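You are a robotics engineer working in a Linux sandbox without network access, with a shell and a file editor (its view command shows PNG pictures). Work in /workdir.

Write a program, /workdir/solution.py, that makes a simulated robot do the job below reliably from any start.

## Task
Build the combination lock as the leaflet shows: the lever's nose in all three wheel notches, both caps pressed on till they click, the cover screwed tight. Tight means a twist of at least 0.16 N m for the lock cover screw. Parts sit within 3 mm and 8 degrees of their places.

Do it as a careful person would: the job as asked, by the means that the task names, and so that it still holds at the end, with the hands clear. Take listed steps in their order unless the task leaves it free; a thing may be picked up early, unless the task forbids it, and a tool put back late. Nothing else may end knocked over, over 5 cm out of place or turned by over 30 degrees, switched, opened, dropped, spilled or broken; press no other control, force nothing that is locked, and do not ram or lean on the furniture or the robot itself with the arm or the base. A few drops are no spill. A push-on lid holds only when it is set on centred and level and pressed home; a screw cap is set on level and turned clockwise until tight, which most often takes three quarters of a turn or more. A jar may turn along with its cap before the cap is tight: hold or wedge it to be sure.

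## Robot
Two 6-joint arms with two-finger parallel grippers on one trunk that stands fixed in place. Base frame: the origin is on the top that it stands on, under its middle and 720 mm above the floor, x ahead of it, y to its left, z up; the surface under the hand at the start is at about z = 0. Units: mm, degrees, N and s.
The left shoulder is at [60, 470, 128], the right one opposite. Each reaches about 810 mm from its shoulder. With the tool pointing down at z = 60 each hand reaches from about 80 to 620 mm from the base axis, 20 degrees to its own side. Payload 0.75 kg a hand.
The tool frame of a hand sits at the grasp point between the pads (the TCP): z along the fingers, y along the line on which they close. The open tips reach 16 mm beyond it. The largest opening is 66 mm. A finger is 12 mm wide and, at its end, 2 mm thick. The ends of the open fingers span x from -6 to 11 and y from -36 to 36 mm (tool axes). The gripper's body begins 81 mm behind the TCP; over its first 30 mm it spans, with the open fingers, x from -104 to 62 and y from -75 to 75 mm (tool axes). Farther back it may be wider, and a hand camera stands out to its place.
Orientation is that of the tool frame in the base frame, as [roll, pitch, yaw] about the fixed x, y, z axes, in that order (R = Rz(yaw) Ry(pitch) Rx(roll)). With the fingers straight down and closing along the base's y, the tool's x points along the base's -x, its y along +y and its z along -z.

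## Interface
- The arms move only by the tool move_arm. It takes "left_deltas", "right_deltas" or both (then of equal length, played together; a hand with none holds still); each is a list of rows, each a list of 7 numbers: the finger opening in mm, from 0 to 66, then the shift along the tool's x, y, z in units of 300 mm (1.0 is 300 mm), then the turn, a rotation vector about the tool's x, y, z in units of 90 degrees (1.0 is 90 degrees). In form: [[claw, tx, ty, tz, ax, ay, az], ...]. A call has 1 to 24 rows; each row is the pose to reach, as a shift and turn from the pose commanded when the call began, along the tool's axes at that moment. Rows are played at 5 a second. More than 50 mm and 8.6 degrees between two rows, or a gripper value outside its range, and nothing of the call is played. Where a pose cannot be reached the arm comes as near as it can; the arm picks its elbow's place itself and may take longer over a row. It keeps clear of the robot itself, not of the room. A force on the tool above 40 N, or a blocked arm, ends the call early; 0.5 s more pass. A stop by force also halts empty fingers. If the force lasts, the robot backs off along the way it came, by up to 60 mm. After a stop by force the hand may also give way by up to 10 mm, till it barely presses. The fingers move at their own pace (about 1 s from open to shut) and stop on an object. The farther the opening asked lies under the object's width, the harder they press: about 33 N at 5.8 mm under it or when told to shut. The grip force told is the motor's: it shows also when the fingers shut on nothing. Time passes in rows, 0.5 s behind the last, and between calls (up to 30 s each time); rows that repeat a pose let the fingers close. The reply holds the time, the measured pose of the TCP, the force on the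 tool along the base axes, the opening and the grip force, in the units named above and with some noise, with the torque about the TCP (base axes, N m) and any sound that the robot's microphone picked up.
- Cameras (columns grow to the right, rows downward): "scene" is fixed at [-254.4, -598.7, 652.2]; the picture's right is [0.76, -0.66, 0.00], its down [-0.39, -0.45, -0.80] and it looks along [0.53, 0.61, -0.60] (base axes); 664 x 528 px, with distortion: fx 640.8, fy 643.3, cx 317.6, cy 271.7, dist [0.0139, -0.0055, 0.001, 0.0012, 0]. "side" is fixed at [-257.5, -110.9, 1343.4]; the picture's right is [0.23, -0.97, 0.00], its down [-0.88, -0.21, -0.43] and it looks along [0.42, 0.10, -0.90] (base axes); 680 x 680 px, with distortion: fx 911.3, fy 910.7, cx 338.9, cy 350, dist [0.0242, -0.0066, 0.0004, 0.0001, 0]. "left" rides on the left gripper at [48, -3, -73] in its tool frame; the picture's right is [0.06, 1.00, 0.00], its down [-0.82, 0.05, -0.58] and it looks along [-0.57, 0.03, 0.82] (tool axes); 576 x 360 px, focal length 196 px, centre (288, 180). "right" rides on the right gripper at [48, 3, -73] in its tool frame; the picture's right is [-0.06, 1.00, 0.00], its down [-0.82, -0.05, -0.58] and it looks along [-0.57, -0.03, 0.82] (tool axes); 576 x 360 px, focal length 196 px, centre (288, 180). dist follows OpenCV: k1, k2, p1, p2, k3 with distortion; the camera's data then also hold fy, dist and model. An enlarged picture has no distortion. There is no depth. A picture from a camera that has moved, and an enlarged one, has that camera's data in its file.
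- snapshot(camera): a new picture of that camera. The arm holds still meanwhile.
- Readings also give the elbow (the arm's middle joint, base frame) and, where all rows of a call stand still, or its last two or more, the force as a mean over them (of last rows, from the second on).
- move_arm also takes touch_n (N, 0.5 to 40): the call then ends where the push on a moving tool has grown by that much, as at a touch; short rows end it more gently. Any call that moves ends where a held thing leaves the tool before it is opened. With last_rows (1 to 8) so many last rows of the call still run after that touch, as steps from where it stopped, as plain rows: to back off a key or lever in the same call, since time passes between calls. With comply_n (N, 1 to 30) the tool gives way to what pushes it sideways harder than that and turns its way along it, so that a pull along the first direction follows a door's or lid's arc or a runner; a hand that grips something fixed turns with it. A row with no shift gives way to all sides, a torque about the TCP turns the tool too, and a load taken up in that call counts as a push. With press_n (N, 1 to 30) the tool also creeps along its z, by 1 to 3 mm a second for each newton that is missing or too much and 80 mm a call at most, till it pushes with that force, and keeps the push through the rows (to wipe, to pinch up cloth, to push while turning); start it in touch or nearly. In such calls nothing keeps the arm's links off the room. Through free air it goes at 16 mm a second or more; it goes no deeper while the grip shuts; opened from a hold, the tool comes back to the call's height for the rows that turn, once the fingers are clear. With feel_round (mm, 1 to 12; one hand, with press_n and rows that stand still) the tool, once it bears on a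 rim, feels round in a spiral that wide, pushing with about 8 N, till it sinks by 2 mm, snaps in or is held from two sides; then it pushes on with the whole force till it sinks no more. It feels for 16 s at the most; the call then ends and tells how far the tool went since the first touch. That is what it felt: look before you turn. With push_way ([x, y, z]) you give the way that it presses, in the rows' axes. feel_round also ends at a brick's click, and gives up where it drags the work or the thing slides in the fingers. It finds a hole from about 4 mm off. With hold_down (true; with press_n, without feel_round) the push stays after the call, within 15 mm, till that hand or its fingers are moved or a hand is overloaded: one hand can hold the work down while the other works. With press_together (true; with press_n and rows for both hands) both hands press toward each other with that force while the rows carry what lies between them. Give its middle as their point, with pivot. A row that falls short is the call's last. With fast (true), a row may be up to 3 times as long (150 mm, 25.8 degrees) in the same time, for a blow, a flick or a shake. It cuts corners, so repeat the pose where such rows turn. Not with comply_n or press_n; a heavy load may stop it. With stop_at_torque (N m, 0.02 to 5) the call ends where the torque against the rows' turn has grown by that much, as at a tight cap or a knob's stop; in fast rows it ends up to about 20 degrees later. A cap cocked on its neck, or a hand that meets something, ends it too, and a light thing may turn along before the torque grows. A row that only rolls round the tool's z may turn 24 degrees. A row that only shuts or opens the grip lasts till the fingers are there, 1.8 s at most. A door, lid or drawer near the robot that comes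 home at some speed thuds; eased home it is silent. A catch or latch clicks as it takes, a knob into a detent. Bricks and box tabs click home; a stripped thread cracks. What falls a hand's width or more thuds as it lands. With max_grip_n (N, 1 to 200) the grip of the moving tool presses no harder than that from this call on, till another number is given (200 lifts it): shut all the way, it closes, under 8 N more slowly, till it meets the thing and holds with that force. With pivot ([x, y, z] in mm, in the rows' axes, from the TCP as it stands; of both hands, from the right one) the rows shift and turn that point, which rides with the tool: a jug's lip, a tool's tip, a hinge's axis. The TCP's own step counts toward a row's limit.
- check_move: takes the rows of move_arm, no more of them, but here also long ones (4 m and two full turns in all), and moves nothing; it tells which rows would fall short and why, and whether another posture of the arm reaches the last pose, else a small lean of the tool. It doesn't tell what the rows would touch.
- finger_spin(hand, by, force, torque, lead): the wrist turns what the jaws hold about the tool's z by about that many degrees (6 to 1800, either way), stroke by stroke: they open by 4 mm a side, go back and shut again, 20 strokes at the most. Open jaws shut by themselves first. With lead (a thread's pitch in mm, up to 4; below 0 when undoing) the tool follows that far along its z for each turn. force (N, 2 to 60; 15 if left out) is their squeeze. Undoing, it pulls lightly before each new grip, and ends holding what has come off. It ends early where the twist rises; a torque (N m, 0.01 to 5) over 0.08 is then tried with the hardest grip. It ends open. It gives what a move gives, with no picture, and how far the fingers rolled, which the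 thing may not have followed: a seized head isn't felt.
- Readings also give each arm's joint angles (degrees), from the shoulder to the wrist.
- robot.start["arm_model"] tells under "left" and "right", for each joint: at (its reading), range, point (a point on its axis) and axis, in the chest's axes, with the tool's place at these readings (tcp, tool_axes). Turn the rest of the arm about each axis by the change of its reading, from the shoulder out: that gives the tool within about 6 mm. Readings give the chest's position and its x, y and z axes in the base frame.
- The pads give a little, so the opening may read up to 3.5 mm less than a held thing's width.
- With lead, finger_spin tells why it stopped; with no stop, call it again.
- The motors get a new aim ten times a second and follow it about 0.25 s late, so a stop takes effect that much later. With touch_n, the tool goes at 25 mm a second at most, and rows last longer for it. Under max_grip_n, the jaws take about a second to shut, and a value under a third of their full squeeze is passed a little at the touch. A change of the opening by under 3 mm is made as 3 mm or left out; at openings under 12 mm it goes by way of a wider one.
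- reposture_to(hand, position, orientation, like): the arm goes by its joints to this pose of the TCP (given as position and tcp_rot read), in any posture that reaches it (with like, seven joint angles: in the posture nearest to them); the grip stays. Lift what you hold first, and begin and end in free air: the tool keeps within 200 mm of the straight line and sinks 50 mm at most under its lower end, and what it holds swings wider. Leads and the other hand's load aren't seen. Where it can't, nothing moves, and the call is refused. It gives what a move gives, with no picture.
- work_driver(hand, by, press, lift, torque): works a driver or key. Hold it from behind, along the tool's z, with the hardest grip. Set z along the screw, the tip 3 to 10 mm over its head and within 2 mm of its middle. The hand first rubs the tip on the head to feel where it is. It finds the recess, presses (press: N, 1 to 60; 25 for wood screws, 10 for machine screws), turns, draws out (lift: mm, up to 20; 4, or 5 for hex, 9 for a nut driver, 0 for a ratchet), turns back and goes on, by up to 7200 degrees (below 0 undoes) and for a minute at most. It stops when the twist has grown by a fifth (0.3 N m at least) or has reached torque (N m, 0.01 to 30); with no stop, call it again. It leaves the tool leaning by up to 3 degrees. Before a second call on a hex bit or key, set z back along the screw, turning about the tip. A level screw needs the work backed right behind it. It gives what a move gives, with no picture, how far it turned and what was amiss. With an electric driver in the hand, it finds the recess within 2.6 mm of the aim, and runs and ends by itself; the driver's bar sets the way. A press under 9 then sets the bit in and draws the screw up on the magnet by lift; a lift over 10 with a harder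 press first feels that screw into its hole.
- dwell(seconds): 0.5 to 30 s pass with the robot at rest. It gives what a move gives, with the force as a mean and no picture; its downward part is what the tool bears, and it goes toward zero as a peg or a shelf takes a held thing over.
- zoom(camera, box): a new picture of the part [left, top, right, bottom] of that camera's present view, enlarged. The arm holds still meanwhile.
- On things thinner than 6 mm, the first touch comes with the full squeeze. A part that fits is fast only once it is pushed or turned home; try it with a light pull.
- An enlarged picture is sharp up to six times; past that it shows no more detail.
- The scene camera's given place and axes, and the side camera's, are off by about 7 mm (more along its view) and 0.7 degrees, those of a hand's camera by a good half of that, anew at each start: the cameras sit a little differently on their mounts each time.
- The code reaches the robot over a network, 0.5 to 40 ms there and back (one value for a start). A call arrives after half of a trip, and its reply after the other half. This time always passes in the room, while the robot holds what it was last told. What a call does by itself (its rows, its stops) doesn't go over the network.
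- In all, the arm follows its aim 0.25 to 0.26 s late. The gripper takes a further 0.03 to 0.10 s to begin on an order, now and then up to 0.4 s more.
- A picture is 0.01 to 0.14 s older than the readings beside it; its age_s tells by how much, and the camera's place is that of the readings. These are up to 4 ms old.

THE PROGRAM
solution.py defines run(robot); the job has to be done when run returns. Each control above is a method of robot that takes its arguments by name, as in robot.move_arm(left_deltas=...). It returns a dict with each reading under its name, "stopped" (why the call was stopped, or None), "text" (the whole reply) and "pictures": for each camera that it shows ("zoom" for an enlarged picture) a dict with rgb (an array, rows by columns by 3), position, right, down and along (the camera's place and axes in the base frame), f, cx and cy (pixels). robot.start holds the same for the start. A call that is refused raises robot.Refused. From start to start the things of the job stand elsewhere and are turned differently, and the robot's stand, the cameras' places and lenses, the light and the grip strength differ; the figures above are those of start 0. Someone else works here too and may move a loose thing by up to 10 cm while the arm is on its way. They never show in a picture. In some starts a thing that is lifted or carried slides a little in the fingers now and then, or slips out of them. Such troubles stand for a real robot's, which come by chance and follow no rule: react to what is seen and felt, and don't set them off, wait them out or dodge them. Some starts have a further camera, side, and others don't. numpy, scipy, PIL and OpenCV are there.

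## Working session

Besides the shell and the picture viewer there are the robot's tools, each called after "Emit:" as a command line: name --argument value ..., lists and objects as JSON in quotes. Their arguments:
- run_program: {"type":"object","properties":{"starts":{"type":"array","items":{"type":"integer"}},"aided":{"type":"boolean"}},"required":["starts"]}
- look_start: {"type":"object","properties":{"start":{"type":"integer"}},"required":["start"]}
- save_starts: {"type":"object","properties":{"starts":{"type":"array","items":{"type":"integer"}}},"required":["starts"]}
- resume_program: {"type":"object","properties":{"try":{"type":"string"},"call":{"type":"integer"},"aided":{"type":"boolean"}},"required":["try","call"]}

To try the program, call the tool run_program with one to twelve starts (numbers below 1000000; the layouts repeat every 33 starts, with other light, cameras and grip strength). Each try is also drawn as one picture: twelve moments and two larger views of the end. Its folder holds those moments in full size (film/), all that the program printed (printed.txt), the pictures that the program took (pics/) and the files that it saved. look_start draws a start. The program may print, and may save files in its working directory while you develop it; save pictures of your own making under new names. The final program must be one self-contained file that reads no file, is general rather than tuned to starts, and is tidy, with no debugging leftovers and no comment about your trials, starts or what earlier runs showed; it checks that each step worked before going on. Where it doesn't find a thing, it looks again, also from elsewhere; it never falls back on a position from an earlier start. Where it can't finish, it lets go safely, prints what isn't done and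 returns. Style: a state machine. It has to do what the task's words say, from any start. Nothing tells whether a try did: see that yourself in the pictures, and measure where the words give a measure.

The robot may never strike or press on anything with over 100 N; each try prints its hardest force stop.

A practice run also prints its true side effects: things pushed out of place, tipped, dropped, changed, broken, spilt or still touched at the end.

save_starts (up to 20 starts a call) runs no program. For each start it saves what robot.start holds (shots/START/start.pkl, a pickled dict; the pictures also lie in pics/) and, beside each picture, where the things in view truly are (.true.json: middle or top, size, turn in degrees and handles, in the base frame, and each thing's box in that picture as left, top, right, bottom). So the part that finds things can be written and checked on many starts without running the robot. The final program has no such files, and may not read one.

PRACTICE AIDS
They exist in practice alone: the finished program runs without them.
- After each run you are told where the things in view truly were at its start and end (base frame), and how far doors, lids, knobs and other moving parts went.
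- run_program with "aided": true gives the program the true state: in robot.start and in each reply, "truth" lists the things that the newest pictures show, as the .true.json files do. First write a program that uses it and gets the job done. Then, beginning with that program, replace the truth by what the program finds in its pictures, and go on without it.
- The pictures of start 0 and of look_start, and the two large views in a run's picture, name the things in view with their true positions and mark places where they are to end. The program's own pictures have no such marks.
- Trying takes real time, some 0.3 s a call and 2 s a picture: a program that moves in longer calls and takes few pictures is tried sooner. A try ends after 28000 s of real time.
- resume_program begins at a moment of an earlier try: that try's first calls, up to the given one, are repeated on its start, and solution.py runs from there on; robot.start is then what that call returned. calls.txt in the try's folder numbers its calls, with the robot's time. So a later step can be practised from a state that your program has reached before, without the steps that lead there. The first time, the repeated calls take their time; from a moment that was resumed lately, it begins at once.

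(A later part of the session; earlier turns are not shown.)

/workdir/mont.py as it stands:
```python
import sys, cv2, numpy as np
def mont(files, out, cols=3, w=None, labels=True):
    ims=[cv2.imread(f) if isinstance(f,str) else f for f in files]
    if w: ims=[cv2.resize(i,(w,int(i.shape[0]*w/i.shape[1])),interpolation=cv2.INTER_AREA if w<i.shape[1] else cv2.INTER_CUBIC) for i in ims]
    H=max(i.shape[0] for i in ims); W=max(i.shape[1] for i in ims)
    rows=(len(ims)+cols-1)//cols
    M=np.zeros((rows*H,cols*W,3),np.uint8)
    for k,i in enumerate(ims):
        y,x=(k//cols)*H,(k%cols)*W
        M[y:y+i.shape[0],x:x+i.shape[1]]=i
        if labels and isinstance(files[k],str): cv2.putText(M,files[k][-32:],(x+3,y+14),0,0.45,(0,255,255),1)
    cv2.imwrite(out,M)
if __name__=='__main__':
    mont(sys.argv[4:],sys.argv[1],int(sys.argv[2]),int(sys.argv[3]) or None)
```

```bash
cd /workdir && sed -n '/^\[471\]   push/,/== plan spring/p' runs/031_start28/notes.txt | grep -vE "RSS|  fit |== (peck|enter)" | cut -c1-200 | awk '/  land/{l=$0; next} {if(l){print l; l=""}; print}' | head -40; grep -E "^\[(295|307|319|323|332|408|432|443|498|497|496)\]   fit" runs/031_start28/notes.txt | cut -c1-140
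```

```text
[471]   push 2.8 0 [ 0.42 -0.58  6.1 ] [2.8, -5.3, 12.2] 14.8
[474]   HELD [ 0.76 -0.11  0.11 -0.    1.2  -0.  ] [0.5, 0.44, 0.37]
[474]   PECK [0. 0.]
[477]   land [0.04 0.53 0.1 ] [-0.01 -0.27  0.43 -0.05 -0.38  0.15]
[478]   push 2.8 0 [-0.47 -0.02  4.77] [1.3, -2.9, 8.1] 14.8
[481]   HELD [ 0.81 -0.09  0.05  0.01  1.1   0.03] [0.5, 0.44, 0.36]
[481]   PECK [ 1.31 -2.24]
[485]   land [ 0.23 -0.03  1.16] [ 0.03 -0.09 -0.08 -0.13  0.08 -0.06]
[486]   push 2.8 0 [ 0.01 -0.5   5.42] [2.9, -5.2, 13.3] 14.8
[489]   HELD [ 1.16 -0.08 -0.24 -0.    1.03 -0.  ] [0.5, 0.41, 0.39]
[489]   PECK [-1.32  2.24]
[490]   land [ 0.31  0.05 -1.05] [-0.14 -0.01  0.22  0.26 -0.31 -0.22]
[491]   push 2.8 0 [ 0.31 -0.79  0.56] [0.8, -2.1, 4.3] 14.8
[491] == press lever cap call 491 t 793.3 real 1358 cpu 116
[492]   push -1 0 [ 0.31 -1.08  2.84] [3.6, -6.0, 8.4] 14.8
[493]   push -4 0 [ 0.3  -1.29  5.73] [3.8, -4.7, 11.4] 14.8
[494]   >> move_arm heard: snap
[494]   push -7 0 [ 0.3  -1.39  8.62] [1.6, -3.6, 12.8] 14.8
[497] == inspect lever cap call 497 t 800.4 real 1369 cpu 116
[499] SEATED lever cap [-0.88 -0.86  1.05  0.03  0.78  0.  ] [0.5, 0.53, 0.51]
[499] == choose lever cap call 499 t 800.4 real 1372 cpu 117
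[499] == plan spring call 499 t 800.4 real 1372 cpu 117
[295]   fit 102 BASE [-0.21  0.08 -0.14  0.    0.   -0.04] score 0.64 n 581
[295]   fit 103 BASE [-0.21  0.08 -0.14  0.    0.   -0.04] score 0.64 n 581
[295]   fit 104 BOLT [0.29 0.51 2.2  0.63 0.18 0.07] score 0.71 n 293
[295]   fit 105 BOLT [ 0.24  0.48 -1.52  0.64  0.19  0.07] score 0.71 n 293
[295]   fit 106 BOLT [ 0.1   0.38 -4.74  0.53  0.2   0.04] score 0.69 n 293
[295]   fit 107 BOLT [ 0.64  0.73  0.01  0.    0.   -0.44] score 0.60 n 294
[307]   fit 109 BASE [-0.53 -0.14  0.75 -0.    0.    0.04] score 0.64 n 389
[307]   fit 110 BASE [-0.53 -0.14  0.74 -0.    0.    0.05] score 0.64 n 386
[307]   fit 111 LEVER [ 0.33 -0.22 -0.07 -0.07 -1.28  1.38] score 0.64 n 221
[307]   fit 112 LEVER [ 0.57 -0.1  -0.27 -0.05 -0.31  2.18] score 0.58 n 222
[307]   fit 113 LEVER [ 0.7  -0.08 -0.19 -0.07  0.93  2.48] score 0.53 n 222
[319]   fit 114 BASE [-0.14 -0.04 -0.06 -0.    0.    0.12] score 0.64 n 377
[319]   fit 115 BASE [-0.14 -0.03 -0.06 -0.    0.    0.13] score 0.64 n 377
[319]   fit 116 LEVER [-0.44 -1.12  3.35  0.07 -0.38  0.43] score 0.55 n 191
[319]   fit 117 LEVER [-0.46 -0.77  2.31  2.35 -0.36  0.29] score 0.65 n 139
[319]   fit 118 LEVER [-0.45 -0.82 -0.94  2.44 -0.37  0.37] score 0.67 n 139
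[323]   fit 119 LEVER [-1.45 -1.64 -0.24  0.    0.14  0.64] score 0.66 n 179
[332]   fit 120 BASE [ 0.12  0.75 -0.08 -0.   -0.   -0.07] score 0.68 n 518
[332]   fit 121 BASE [ 0.12  0.75 -0.09 -0.   -0.   -0.07] score 0.68 n 518
[332]   fit 122 LEVER [ 0.68  0.2   0.92  0.1   0.71 -0.28] score 0.61 n 211
[332]   fit 123 LEVER [-0.18  0.14 -0.11 -0.03  1.49 -0.17] score 0.67 n 212
[332]   fit 124 LEVER [-0.97  0.08 -1.07 -0.02  2.12 -0.15] score 0.63 n 212
[408]   fit 170 BASE [-0.07  0.21  0.16 -0.    0.    0.  ] score 0.68 n 517
[408]   fit 171 BASE [-0.07  0.21  0.16 -0.    0.    0.  ] score 0.68 n 517
[408]   fit 172 LEVER [-0.96  0.02  1.    0.54 -1.31 -4.89] score 0.51 n 149
[408]   fit 173 LEVER [-0.86 -0.12 -1.81  1.09 -1.28 -5.53] score 0.48 n 154
[408]   fit 174 LEVER [-0.71 -0.01 -1.98 -0.42 -0.8  -6.21] score 0.37 n 164
[432]   fit 181 BASE [ 0.56  1.45  1.95 -0.    0.    0.1 ] score 0.68 n 500
[432]   fit 182 BASE [ 0.57  1.46  1.94 -0.    0.    0.1 ] score 0.68 n 500
[432]   fit 183 LEVER [-1.29 -0.15  1.86  0.29 -1.3  -0.8 ] score 0.63 n 151
[432]   fit 184 LEVER [-1.33 -0.29 -1.47  0.68 -1.27 -0.65] score 0.63 n 154
[432]   fit 185 LEVER [-0.36  0.02 -2.06  0.25 -0.96 -4.97] score 0.37 n 166
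[443]   fit 188 BASE [ 0.36 -1.36  0.16  0.    0.   -0.09] score 0.67 n 472
[443]   fit 189 BASE [ 0.36 -1.36  0.16  0.    0.   -0.09] score 0.67 n 471
[443]   fit 190 LEVER_CAP [ 0.9  -0.14  0.19  0.04  0.    0.09] score 0.51 n 171
[443]   fit 191 LEVER_CAP [ 0.23 -0.15 -0.94  0.03  0.49  0.06] score 0.46 n 171
[443]   fit 192 LEVER_CAP [-0.08 -0.1  -0.02 -0.01 -0.54 -0.03] score 0.33 n 171
```

```bash
cd /workdir/runs/031_start28 && python3 /workdir/mont.py /tmp/m1.jpg 3 600 ov104.jpg ov107.jpg ov111.jpg ov118.jpg ov123.jpg ov183.jpg; grep -n "BOLT_PIN\|LEVER_PIN" /workdir/src/*.py | head -4; sed -n 1,40p /workdir/src/50_parts.py
```

```text
/workdir/src/50_parts.py:4:PILLARS, THIN_PIN, BOLT_PIN, LEVER_PIN = ((76, -31), (-34, 32)), (36, 31), (72, 0), (46.5, 0)
/workdir/src/50_parts.py:10:    shape.lathe((3, 29), (3, 54.3), (2, 55.3), at=THIN_PIN).lathe((3.5, 29), (3.5, 40.2), (2.5, 41.2), at=BOLT_PIN)
/workdir/src/50_parts.py:183:        Part('bolt', bolt, STEEL, shift(*BOLT_PIN, 30), 41.2),
/workdir/src/50_parts.py:184:        Part('lever', lever, BRASS, shift(*LEVER_PIN, 35) @ rot(Z, 180), 65.5),
# ---------------------------------------------------------------- the lock and its parts
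# The lock's frame stands on the bench under the main post, its x axis towards the bolt's end.

PILLARS, THIN_PIN, BOLT_PIN, LEVER_PIN = ((76, -31), (-34, 32)), (36, 31), (72, 0), (46.5, 0)


def base_shape():
    shape = Shape(2.5).box((-73, 117), (-60, 60), (0, 22.6), 1.8).box((-43.6, 87), (-42.1, 42.1), (22, 28), 0.7)
    shape.lathe((11, 29), (11, 34)).lathe((6, 34), (6, 74.8), (4.5, 76.3))
    shape.lathe((3, 29), (3, 54.3), (2, 55.3), at=THIN_PIN).lathe((3.5, 29), (3.5, 40.2), (2.5, 41.2), at=BOLT_PIN)
    for place in PILLARS:
        shape.lathe((6.9, 29), (6.9, 81.8), at=place).ring(3, 81.8, place)
    return shape.box((58, 84), (12.5, 17.5), (29, 34.8), 1).box((58, 84), (-17.5, -12.5), (29, 34.8), 1)


def notched(shape):
    return shape.lines((26.6, 4.5, 5), (19, 4.5, 5), (19, -4.5, 5), (26.6, -4.5, 5))


def cap_shape(radius, bore):
    return Shape(0.8).lathe((radius, 0), (radius, 10.6), (radius - 1.2, 12.3)).ring(radius, 7.6).ring(bore, 0)


def bolt_shape():
    shape = Shape(1.5).box((-15.5, 28.5), (-12, 12), (0, 17.5), 1).box((-36.3, -15), (-12, 12), (0, 4.5), 1)
    return shape.lathe((3.5, 4.5), (3.5, 35.3), (2.5, 36.3), at=(-25.5, 0)).ring(4.8, 17.5)


def lever_shape():
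    shape = Shape(1.0).box((-8.9, 8.9), (-8.9, 8.9), (0, 23), 1).box((8, 26), (-3, 3), (0, 23), 1)
    return shape.ring(4.2, 23).ring(4.2, 0)


def cover_shape():
    shape = Shape(3.0).box((-69, 69), (-46, 46), (0, 62), 2).lathe((14.1, 62), (14.1, 78)).ring(3.5, 78)
    for x, y in PILLARS:
        shape.ring(3.4, 62, (x - 22, y))
    return shape
```

View /tmp/m1.jpg

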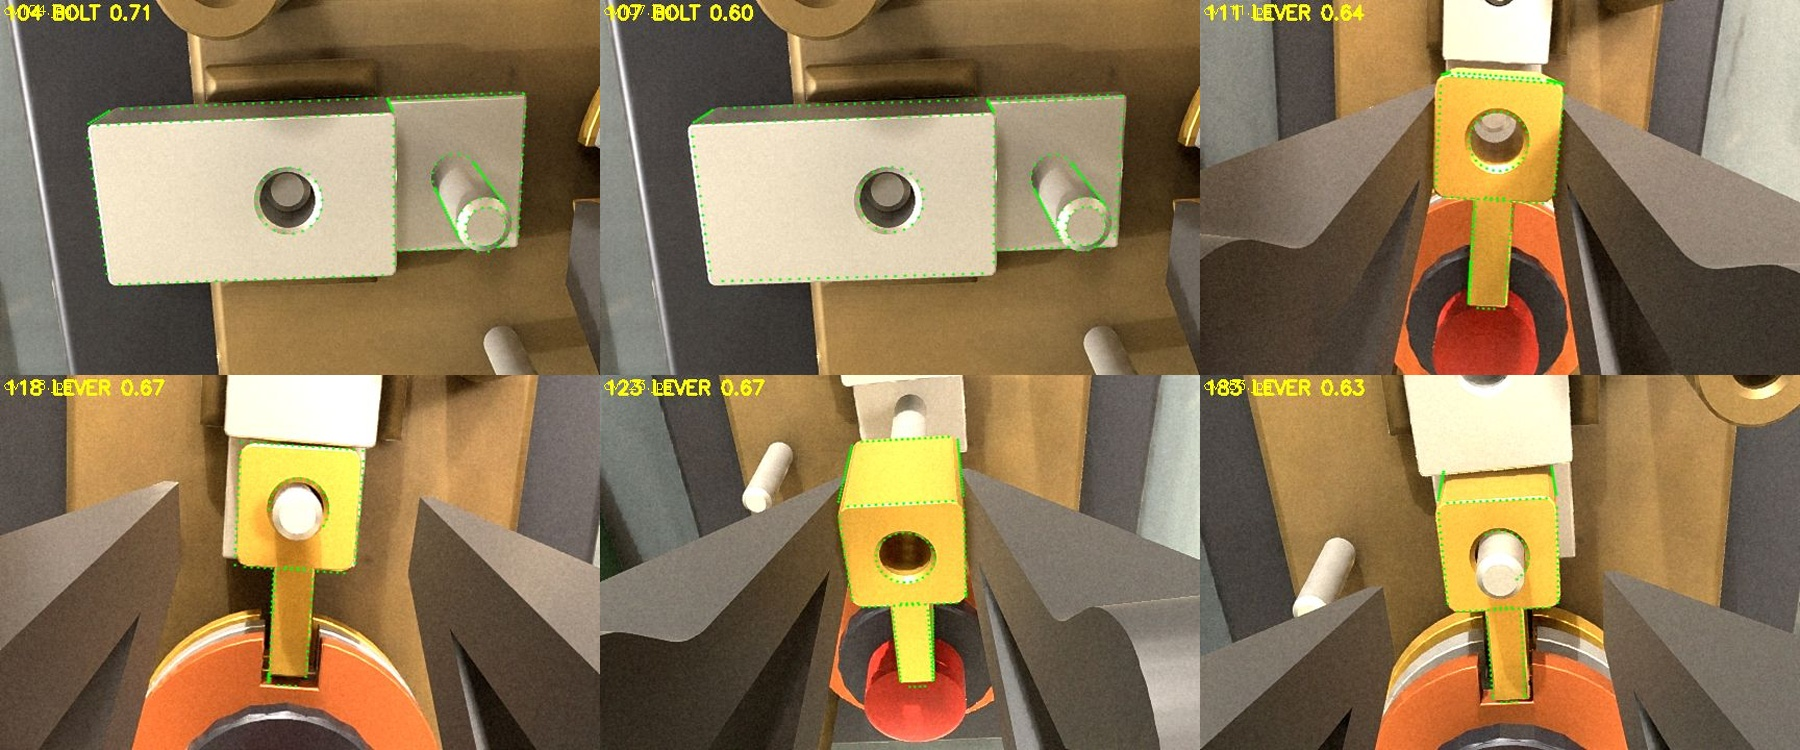

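```bash
cd /workdir; ls; wc -l src/*
```

```text
build.py
core.py
ctl.py
dev
exp
kfit.py
mont.py
ortho.py
pics
py
runs
sfm.py
shots
solution.py
src
start0
    26 src/00_head.py
    67 src/10_geometry.py
   200 src/20_arm.py
   178 src/30_camera.py
   240 src/40_shape.py
   191 src/50_parts.py
   243 src/60_space.py
   405 src/70_bench.py
   230 src/75_handling.py
   466 src/80_job.py
  2246 total
```

```bash
cd /workdir; cat src/80_job.py
```

```text
# ---------------------------------------------------------------- the job

NUDGES = [(-1.3, 0), (1.3, 0), (0, 1.3), (0, -1.3), (0, 0), (-2.6, 0), (2.6, 0),
          (-1.5, 1.8), (1.5, -1.8), (-1.5, -1.8), (1.5, 1.8)]
TIGHT_TORQUE, DRIVER_PUSH, SCREW_HEAD, MAX_TROUBLES = 0.33, 13.0, (0, 0, 4.1), 12


class Job(Handling):
    """The state machine: every state is a method that returns the next one."""

    def __init__(self, robot):
        super().__init__(robot)
        self.slack_screws = [part for part in self.bench.parts if part.kind is screw]
        self.driver_home = self.fetch = None
        self.shunned, self.troubles = [], []
        self.laps = self.pecks = self.rounds = self.clicks = 0
        self.tries = Counter()
        self.over_seat = self.felt_home = self.looked_closer = False

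    def run(self, state):
        while state:
            try:
                if checkpoint(self, state): break #dev
                state = state()
            except (Trouble, ValueError, IndexError, cv2.error) as trouble:
                note_trouble(state, trouble) #dev
                state = self.recover(state, trouble)
        self.report()

    def recover(self, failed, trouble):
        """The state to go on with after a step has failed."""
        self.troubles.append(str(trouble))
        if self.move:
            self.shunned += [pose @ self.move.grip for pose in (self.move.start, self.move.goal)]
        if len(self.troubles) > MAX_TROUBLES + 4:
            return None
        if failed == self.inspect:
            self.part.leads = [(self.lock @ self.part.seat @ shift(*self.part.shape.middle))[:2, 3]]
            return self.look_closer
        return self.clear if self.held is None or failed == self.put_back else self.put_back

    def count(self, step, most):
        """Give up on a step that keeps coming round."""
        self.tries[step] += 1
        if self.tries[step] > most:
            raise Trouble(f'too many tries to {step} the {self.part.name}')

    def report(self):
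        undone = [f'fit the {part.name}' for part in self.bench.parts if not part.fitted]
        undone += [f'tighten {part.name}' for part in self.slack_screws]
        if self.driver_home is not None and not self.driver_is_home():
            undone.append('put the screwdriver back')
        if undone:
            print(f'Not done: {", ".join(undone)}. The last trouble: {self.troubles[-1]}.')
        else:
            print('The lock is built.')

    def driver_is_home(self):
        pose = self.bench.driver.pose
        return pose is not None and (norm(apply(pose, DRIVER.middle) - apply(self.driver_home, DRIVER.middle)) < 20
                                     and angle_between(pose[:3, Z], self.driver_home[:3, Z]) < 12)

    # ------------------------------------------------------------ finding things

    def survey(self):
        """Photograph the bench with both hands, calibrate them and find all things."""
        views = []
        self.laps += 1
        self.move = None
        for arm in self.arms:
            self.park(self.partner(arm))
            arm.opening, arm.mount = WIDE_OPEN, arm.told_mount
            arm.regain_step()
            box = (SURVEY_BOX * np.tile(arm.frame, 2)).astype(int).tolist()
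            for joints in survey_postures(arm, self.laps - 1):
                if not arm.follow(([joints], 40)):
                    raise Trouble('the arm was stopped during the survey')
                views.append(View(arm, self.link.call('zoom', camera=arm.side, box=box)['pictures']['zoom']))
            arm.follow(([arm.inverse(parking(arm))], 40))
        error = calibrate(self.arms, views)
        note('CAL', error, [arm.offset for arm in self.arms], [pose_step(shift(*-arm.shoulder) @ arm.stand) for arm in self.arms]) #dev
        if error > 1.5:
            raise Trouble('the cameras could not be calibrated')
        self.bench.take_stock(Survey(views), self.part)
        edge_maps.cache_clear()
        self.tries.clear()
        return self.choose

    def choose(self):
        part = next((part for part in self.bench.parts if not part.fitted), self.bench.driver)
        if part is not self.part:
            self.part, self.shunned, self.clicks = part, [], self.link.clicks
            self.tries.clear()
        if not self.slack_screws and self.driver_is_home():
            return self.finish
        return self.plan

    def plan(self):
        """Choose arm and grip, and a place to set the part down if no one grip takes it all the way."""
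        part, bench, finishers = self.part, self.bench, self.arms
        self.move = None
        if part.pose is None:
            return self.look_closer
        self.count('plan for', 10)
        if part is not bench.driver:
            goal = self.lock @ part.target
        elif self.slack_screws:
            finishers = [max(self.arms, key=lambda arm: norm(arm.shoulder - bench.lock.middle))]
            goal = shift(300, 0, 210) @ rot(Z, 90 * finishers[0].sign) @ rot(Y, 60) @ shift(z=-120)
        else:
            goal = self.driver_home
        hides_lock = part.kind is cover and norm(part.middle - bench.lock.middle) < 80
        for trim in (0, 8, 16):
            self.space = bench.space(part, trim)
            self.space.shunned = self.shunned
            task = self.space, self.arms, finishers, part.kind, part.pose, goal, hides_lock or part.kind.leans(part.pose)
            move = plan_move(*task, [])
            if move.cost > 2 * MOVE_COST:
                move = plan_move(*task, self.stations())
            if np.isfinite(move.cost):
                break
        else:
            if not self.looked_closer:
                part.leads.insert(0, part.middle[:2])
                return self.look_closer
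            raise Trouble(f'no grip leads the {part.name} to its place')
        self.move, part.pose = move, move.start
        m = move; note('PLAN', part.name, m.arm.side, round(m.cost, 1), 'final' if m.final else m.goal[:3, 3], 'tilts', [round(float(angle_between((p @ m.grip)[:3, 2], -UP))) for p in (m.start, m.goal)], m.arm.inverse(m.start @ m.grip).round(), m.arm.inverse(m.goal @ m.grip).round(), 'pt', inv(m.grip)[:3, 3]) #dev
        self.park(self.partner(move.arm))
        return self.preview if part.kind is cover and move.final else self.approach

    def preview(self):
        """Sight the lock from where the cover will go on, since the cover will hide it."""
        seat = inv(self.lock) @ self.move.goal
        self.hover(self.arm, shift(z=HOVER) @ self.move.goal @ self.move.grip, jaw_opening(self.move.width))
        self.sight_lock()
        self.move.goal = self.lock @ seat
        return self.approach

    def approach(self):
        """Bring the open hand over the part and see exactly how it lies."""
        part, move = self.part, self.move
        self.hover(self.arm, shift(z=HOVER) @ part.pose @ move.grip, jaw_opening(move.width))
        view = look(self.arm, part.shape, part.pose, 10)
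        spread = (3, 3, 0.7, 0.3, 0.3, 4)
        found = fit(part.shape, part.pose, [view], spread, 2.5, others=self.others)
        note('AT', part.name, round(found.score, 2), found.seen) #dev
        if part.kind in HOLLOW_KINDS:
            flipped = fit(part.shape, found.pose @ part.shape.flip, [view], spread, 1.5, others=self.others)
            note('  hollow', round(hollowness(part.shape, found.pose, [view], self.others), 2), 'flipped', round(flipped.score, 2), round(part.pose[2, 2], 1)) #dev
            if flipped.score - found.score > 0.3 * hollowness(part.shape, found.pose, [view], self.others) + 0.02:
                part.pose = flipped.pose
                return self.plan
        if found.score < (0.25 if self.looked_closer else 0.42):
            part.leads.insert(0, part.middle[:2])
            return self.look_closer
        part.pose = found.pose
        return self.grasp

    def look_closer(self):
        """Go to the next spot where the part may be, and look at it from several sides."""
        part, bench, views = self.part, self.bench, []
        part.pose = self.move = None
        if not part.leads:
            raise Trouble(f'the {part.name} is not to be seen')
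        spot = part.leads.pop(0)
        self.space = bench.space()
        point = np.r_[spot, min(self.space.height[map_cells(spot)], 85) + 5]
        arm, tools = max(((arm, self.space.vantages(arm, point)) for arm in self.arms),
                         key=lambda option: len(option[1]) - norm(option[0].shoulder - point) / 1000)
        self.park(self.partner(arm))
        arm.opening = WIDE_OPEN
        for tool in tools:
            self.travel(arm, tool)
            views.append(take_view(arm, point + (part.shape.radius + 25) * STAR))
        self.looked_closer = bench.identify(part, spot, views)
        return self.plan

    # ------------------------------------------------------------ picking and placing

    def grasp(self):
        part, move, arm = self.part, self.move, self.arm
        grasp = part.pose @ move.grip
        clear = apply(part.pose, part.shape.corners)[:, Z].max() - apply(grasp, (0, 0, FINGER_TIP))[Z] + 3
        arm.land(grasp, 1.3, clear, tries=3)
        arm.grip(0)
        miss = apply(inv(arm.pose), grasp[:3, 3]) * (1, 0, 1)
        note('  grip', arm.read('grip_width'), arm.read('grip_force'), 'miss', miss) #dev
        if not -6 < arm.read('grip_width') - move.width < 1.5:
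            raise Trouble(f'the fingers did not close on the {part.name} as they should')
        self.held = self.gripped = shift(*miss) @ inv(move.grip)
        self.looked_closer = False
        if part.kind is driver and self.driver_home is None:
            self.driver_home = part.pose
        self.rise(arm, HOVER)
        if move.final and part.kind is not driver:
            return self.align
        return self.hand_over if move.final and self.slack_screws else self.set_down

    def set_down(self):
        part, move, arm = self.part, self.move, self.arm
        self.carry(shift(z=24) @ move.goal)
        arm.land(shift(z=9) @ move.goal @ inv(self.held), 2.0, tries=2)
        corners = apply(move.goal, part.shape.corners)
        part.pose = shift(z=min(self.space.height[map_cells(corners)].max() - corners[:, Z].min(), 0)) @ move.goal
        tool = part.pose @ inv(self.held)
        arm.go(shift(z=1 + self.least_lift(shift(z=1) @ tool, 4)) @ tool, 3)
        self.let_go()
        if part.kind.leans(part.pose):
            part.leads = [part.middle[:2]]
            return self.look_closer
        view = look(arm, part.shape, part.pose, 15)
        found = likeliest([fit(part.shape, part.pose, [view], (reach, reach, 0.3, 0.3, 0.3, 8), reach, others=self.others)
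                           for reach in (2.5, 7)])
        note('DOWN', part.name, round(found.score, 2)) #dev
        part.pose, part.leads = found.pose, []
        return self.choose

    # ------------------------------------------------------------ fitting a part

    def align(self):
        part = self.part
        self.seat = shift(z=-part.drop) @ inv(self.lock) @ self.move.goal
        self.nudge, self.pecks, self.rounds, self.felt_home = np.zeros(2), 0, 0, False
        self.carry(shift(z=part.entry + 26) @ self.lock @ self.seat)
        self.over_seat = True
        self.arm.land(self.home(part.entry + 12), 1.0, tries=1)
        self.sight_held()
        return self.enter

    def enter(self):
        """Bring the part onto its pin or into its hole."""
        part = self.part
        self.arm.land(self.home(part.entry + 3), 0.8)
        if not self.lower(part.entry - 5) and self.height() > part.entry - 2:
            return self.peck
        return {post_cap: self.press, lever_cap: self.press, screw: self.push_in}.get(part.kind, self.insert)

    def peck(self):
        """Lift off the rim and aim a little to the side."""
        arm = self.arm
        arm.go(self.home(self.part.entry + 12), 6)
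        if self.pecks == (5 if self.part.kind is screw else len(NUDGES)):    # touches tip a screw in the fingers
            raise Trouble(f'the {self.part.name} does not find its way in')
        if not arm.in_step:
            arm.regain_step()
        self.sight_held()
        self.nudge = apply(rot(Z, heading(arm.pose[:3, X])), (*NUDGES[self.pecks], 0))[:2]
        self.pecks += 1
        note('  PECK', self.nudge) #dev
        return self.enter

    def press(self):
        """Push a cap on until it clicks."""
        for depth in (1, 4, 7, 10, 13):
            if self.link.clicks == self.clicks:
                self.lower(-depth)
        if self.link.clicks == self.clicks:
            return self.peck
        self.arm.go(self.home(self.height()), 5)
        self.let_go()
        return self.inspect

    def push_in(self):
        """Push a screw down its hole until it stands on the thread."""
        self.nudge = np.zeros(2)
        for height in self.part.drop - np.array([2, 5, 8, 11]):
            self.lower(height)
            if self.height() > height + 5:
                break
        if self.height() > self.part.drop + 3:
            return self.peck
        self.arm.go(self.home(self.height() - 1), 3)
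        self.let_go()
        return self.run_down

    def insert(self):
        """Take the part down as far as the fingers can follow it."""
        part = self.part
        lowest = self.least_lift(self.home(), part.drop + 1)
        beyond = 12 if part.kind is cover else 4    # the arm springs up as the lock takes the cover's weight
        for height in np.r_[np.arange(self.height() - 8, lowest + 2, -8), lowest]:
            if not (self.lower(height, beyond) or self.wiggle(beyond) and self.lower(height, beyond)):
                break
        if self.height() > lowest + 10:
            return self.peck
        self.felt_home = self.height() < 2.5
        self.let_go()
        return self.inspect

    def run_down(self):
        """Turn the standing screw in with the fingertips, stroke by stroke."""
        opening, choices = jaw_opening(11), []
        self.over_seat, self.rounds = True, self.rounds + 1
        tools = rot(Z, np.arange(0, 360, 5)) @ shift(z=FINGER_TIP + 0.7) @ DOWN @ shift(x=-1)
        for arm in self.arms:
            rolls = np.nan_to_num(arm.inverse(self.lock @ self.part.seat @ tools)[:, 5], nan=999)
            tool = tools[abs(rolls + 150 * arm.sign).argmin()]
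            cost = self.space.posture_cost(arm, shift(z=np.array([0, 45])) @ self.lock @ self.part.seat @ tool).max()
            choices.append((cost + (arm is not self.arm), arm, tool))
        _, arm, tool = min(choices, key=lambda choice: choice[0])
        self.move.arm = arm
        self.park(self.partner(arm))
        self.hover(arm, shift(z=30) @ self.lock @ self.part.seat @ tool, opening)
        self.sight_seated()
        arm.land(self.lock @ self.part.seat @ tool, 0.7, clear=12)
        for _ in range(8):
            if arm.grip(0) < 7 or not arm.roll(300 * arm.sign):
                break   # the fingers have slid off the head, as they do once it is seated
            note('  stroke', arm.read('grip_width'), arm.read('torque'), (arm.pose @ inv(tool))[:3, 3] - (self.lock @ self.part.seat)[:3, 3]) #dev
            arm.grip(opening)
            arm.roll(-300 * arm.sign)
        self.let_go()
        return self.inspect

    def inspect(self):
        """See how the part sits in the lock; take it again if it sits wrong."""
        part = self.part
        self.over_seat = False
        view, height = self.sight_seated()
        if part.kind is screw and self.rounds < (3 if height > 3 else 1):
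            return self.run_down
        if part.kind is wheel:
            part.pose = find_notch(part.pose, view, self.others)
        if not self.sits_well(height):
            part.pose = shift(z=-np.clip(height, 0, 2)) @ part.pose
            return self.plan
        if part.kind is bolt:
            self.follow_bolt(view)
        part.fitted = True
        self.bench.place_lock(self.lock)
        return self.choose

    def sits_well(self, height):
        kind = self.part.kind
        if kind in (post_cap, lever_cap):
            return self.link.clicks > self.clicks
        turn = pose_step(inv(self.lock @ self.seat) @ self.part.pose)[3:]
        note('TURN', turn, 'height', round(height, 1), self.felt_home) #dev
        return (height < (6 if self.felt_home or kind is screw else 3.5)
                and (kind.round or abs(turn[Z]) < (2.5 if kind is wheel else 4))
                and (kind is not cover or norm(turn[:2]) < 1.3))

    def follow_bolt(self, view):
        """The lever and its cap go where the bolt's pin really is."""
        found = fit(BOLT, self.lock @ self.part.seat, [view], (0.7, 0.7, 0.05, 0.02, 0.02, 1), 1.5, others=self.others)
        change = inv(self.lock) @ found.pose @ inv(self.part.seat)
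        note('BOLT', pose_step(inv(self.lock @ self.part.seat) @ found.pose)) #dev
        for rider in self.bench.parts:
            if rider.kind in (bolt, lever, lever_cap):
                rider.seat = shift(*apply(change, rider.seat[:3, 3]) - rider.seat[:3, 3]) @ rider.seat

    # ------------------------------------------------------------ the screwdriver

    def hand_over(self):
        """Pass the screwdriver to the hand that will hold it from behind."""
        move, taker = self.move, self.partner(self.arm)
        self.fetch = move
        self.carry(shift(z=14) @ move.goal)
        self.arm.land(move.goal @ inv(self.held), 2, tries=1)
        grips = rot(Z, np.array([90, 270])) @ AXIAL_GRIP
        grip = grips[np.nanargmin(abs(taker.inverse(move.goal @ grips)[:, 5]))]
        self.take_over(Move(taker, move.goal, move.goal, grip, HANDLE_WIDTH), 100)
        return self.aim_driver

    def aim_driver(self):
        """Bring the tip over the head of the next screw."""
        arm, target = self.arm, self.slack_screws[0]
        head = apply(target.pose, SCREW_HEAD)
        pose = self.driving_pose(head)
        self.carry(shift(z=24) @ pose)
        arm.land(shift(z=10) @ pose @ inv(self.held), 1.0, tries=1)
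        view = take_view(arm, head + 22 * STAR)
        self.sight_driver(view)
        found = fit(SCREW, target.pose, [view], (2, 2, 0.3, 0.1, 0.1, 0.1), 2.5, others=self.bench.others())
        note('  tip in hand', self.held[:3, 3] - self.gripped[:3, 3], 'head', round(found.score, 2), found.pose[:3, 3] - target.pose[:3, 3]) #dev
        target.pose = found.pose
        return self.engage

    def engage(self):
        """Press the tip into the head. An early touch shows that the tip is farther from the camera than it looked."""
        self.count('aim', 16)
        arm, head = self.arm, apply(self.slack_screws[0].pose, SCREW_HEAD)
        pose, trim = self.driving_pose(head), arm.trim.copy()
        note('  lean', angle_between(pose[:3, 2], UP)) #dev
        arm.land(shift(z=5) @ pose @ inv(self.held), 0.8)
        arm.go(shift(z=-1) @ pose @ inv(self.held), 3)
        note('  on', (arm.pose @ self.held)[:3, 3] - head, arm.read('wrist_force')) #dev
        arm.go(shift(z=-3) @ pose @ inv(self.held), 1, DRIVER_PUSH)
        note('  in', (arm.pose @ self.held)[:3, 3] - head, arm.read('wrist_force')) #dev
        take_view(arm, head + 14 * STAR) #dev
        early = (arm.pose @ self.held)[Z, 3] - head[Z] - 1.5
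        if early < 3:
            return self.tighten
        ray = self.held[:3, 3] - arm.mount[:3, 3]
        self.held, arm.trim = shift(*ray * early / ray[Z]) @ self.held, trim
        arm.go(shift(z=12) @ pose @ inv(self.held), 4)
        return self.engage

    def tighten(self):
        """Turn the screw until the torque rises, or as far as the wrist goes."""
        arm, head = self.arm, apply(self.slack_screws[0].pose, SCREW_HEAD)
        pose = self.driving_pose(head)
        joints = arm.inverse(shift(z=-3) @ pose @ rot(Z, -np.arange(4, 280, 4)) @ inv(self.held))
        if arm.send([arm.command_for(row, DRIVER_PUSH) for row in joints], stop_at_torque=TIGHT_TORQUE):
            arm.aim = joints[-1]
        stalled = 'torque' in (self.link.reading['stopped'] or '')
        tip = (arm.pose @ self.held)[:3, 3] - head
        note('TIGHTEN', stalled, tip, 'turned', arm.joints[5] - joints[0, 5], self.link.reading['stopped']) #dev
        take_view(arm, head + 14 * STAR) #dev
        self.check_hold()
        arm.go(shift(z=16) @ arm.pose, 4)
        if stalled and norm(tip[:2]) < 7 and tip[Z] < 3:
            self.slack_screws.pop(0)
        return self.aim_driver if self.slack_screws else self.hand_back

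    def hand_back(self):
        """Give the screwdriver back to the hand that fetched it."""
        self.rise(self.arm, 20)
        self.carry(shift(z=14) @ self.move.start)
        self.arm.land(self.move.start @ inv(self.held), 2, tries=1)
        fetch = self.fetch
        self.take_over(Move(fetch.arm, fetch.start, fetch.start, fetch.grip, fetch.width), 70)
        return self.set_down

    # ------------------------------------------------------------ backing out and ending

    def put_back(self):
        """After a failed step, set down what is still in the fingers."""
        self.arm.grip(0)
        if self.holding():
            self.over_seat = False
            if self.move.width == HANDLE_WIDTH:
                self.hand_back()
            else:
                self.rise(self.arm, max(self.part.mouth + 8 - apply(self.arm.pose @ self.held, self.part.shape.corners)[:, Z].min(), 0))
            self.move.goal = plan_retreat(self.space, self.move, self.part.kind, self.stations())
            self.set_down()
        return self.clear

    def clear(self):
        """Let go, and lift both hands away for a new look."""
        if self.move:
            if self.holding():
                self.feel_down()
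            self.let_go()
            if self.over_seat:
                return self.inspect
        for arm in self.arms:
            self.rise(arm, max(170 - arm.pose[Z, 3], 0))
            arm.regain_step()
            try:
                self.park(arm)
            except Trouble:
                arm.follow(([arm.inverse(parking(arm))], 25))
        return self.survey if len(self.troubles) < MAX_TROUBLES else None

    def finish(self):
        self.space = self.bench.space()
        for arm in self.arms:
            self.park(arm)


def run(robot):
    job = Job(robot)
    job.run(job.survey)
```

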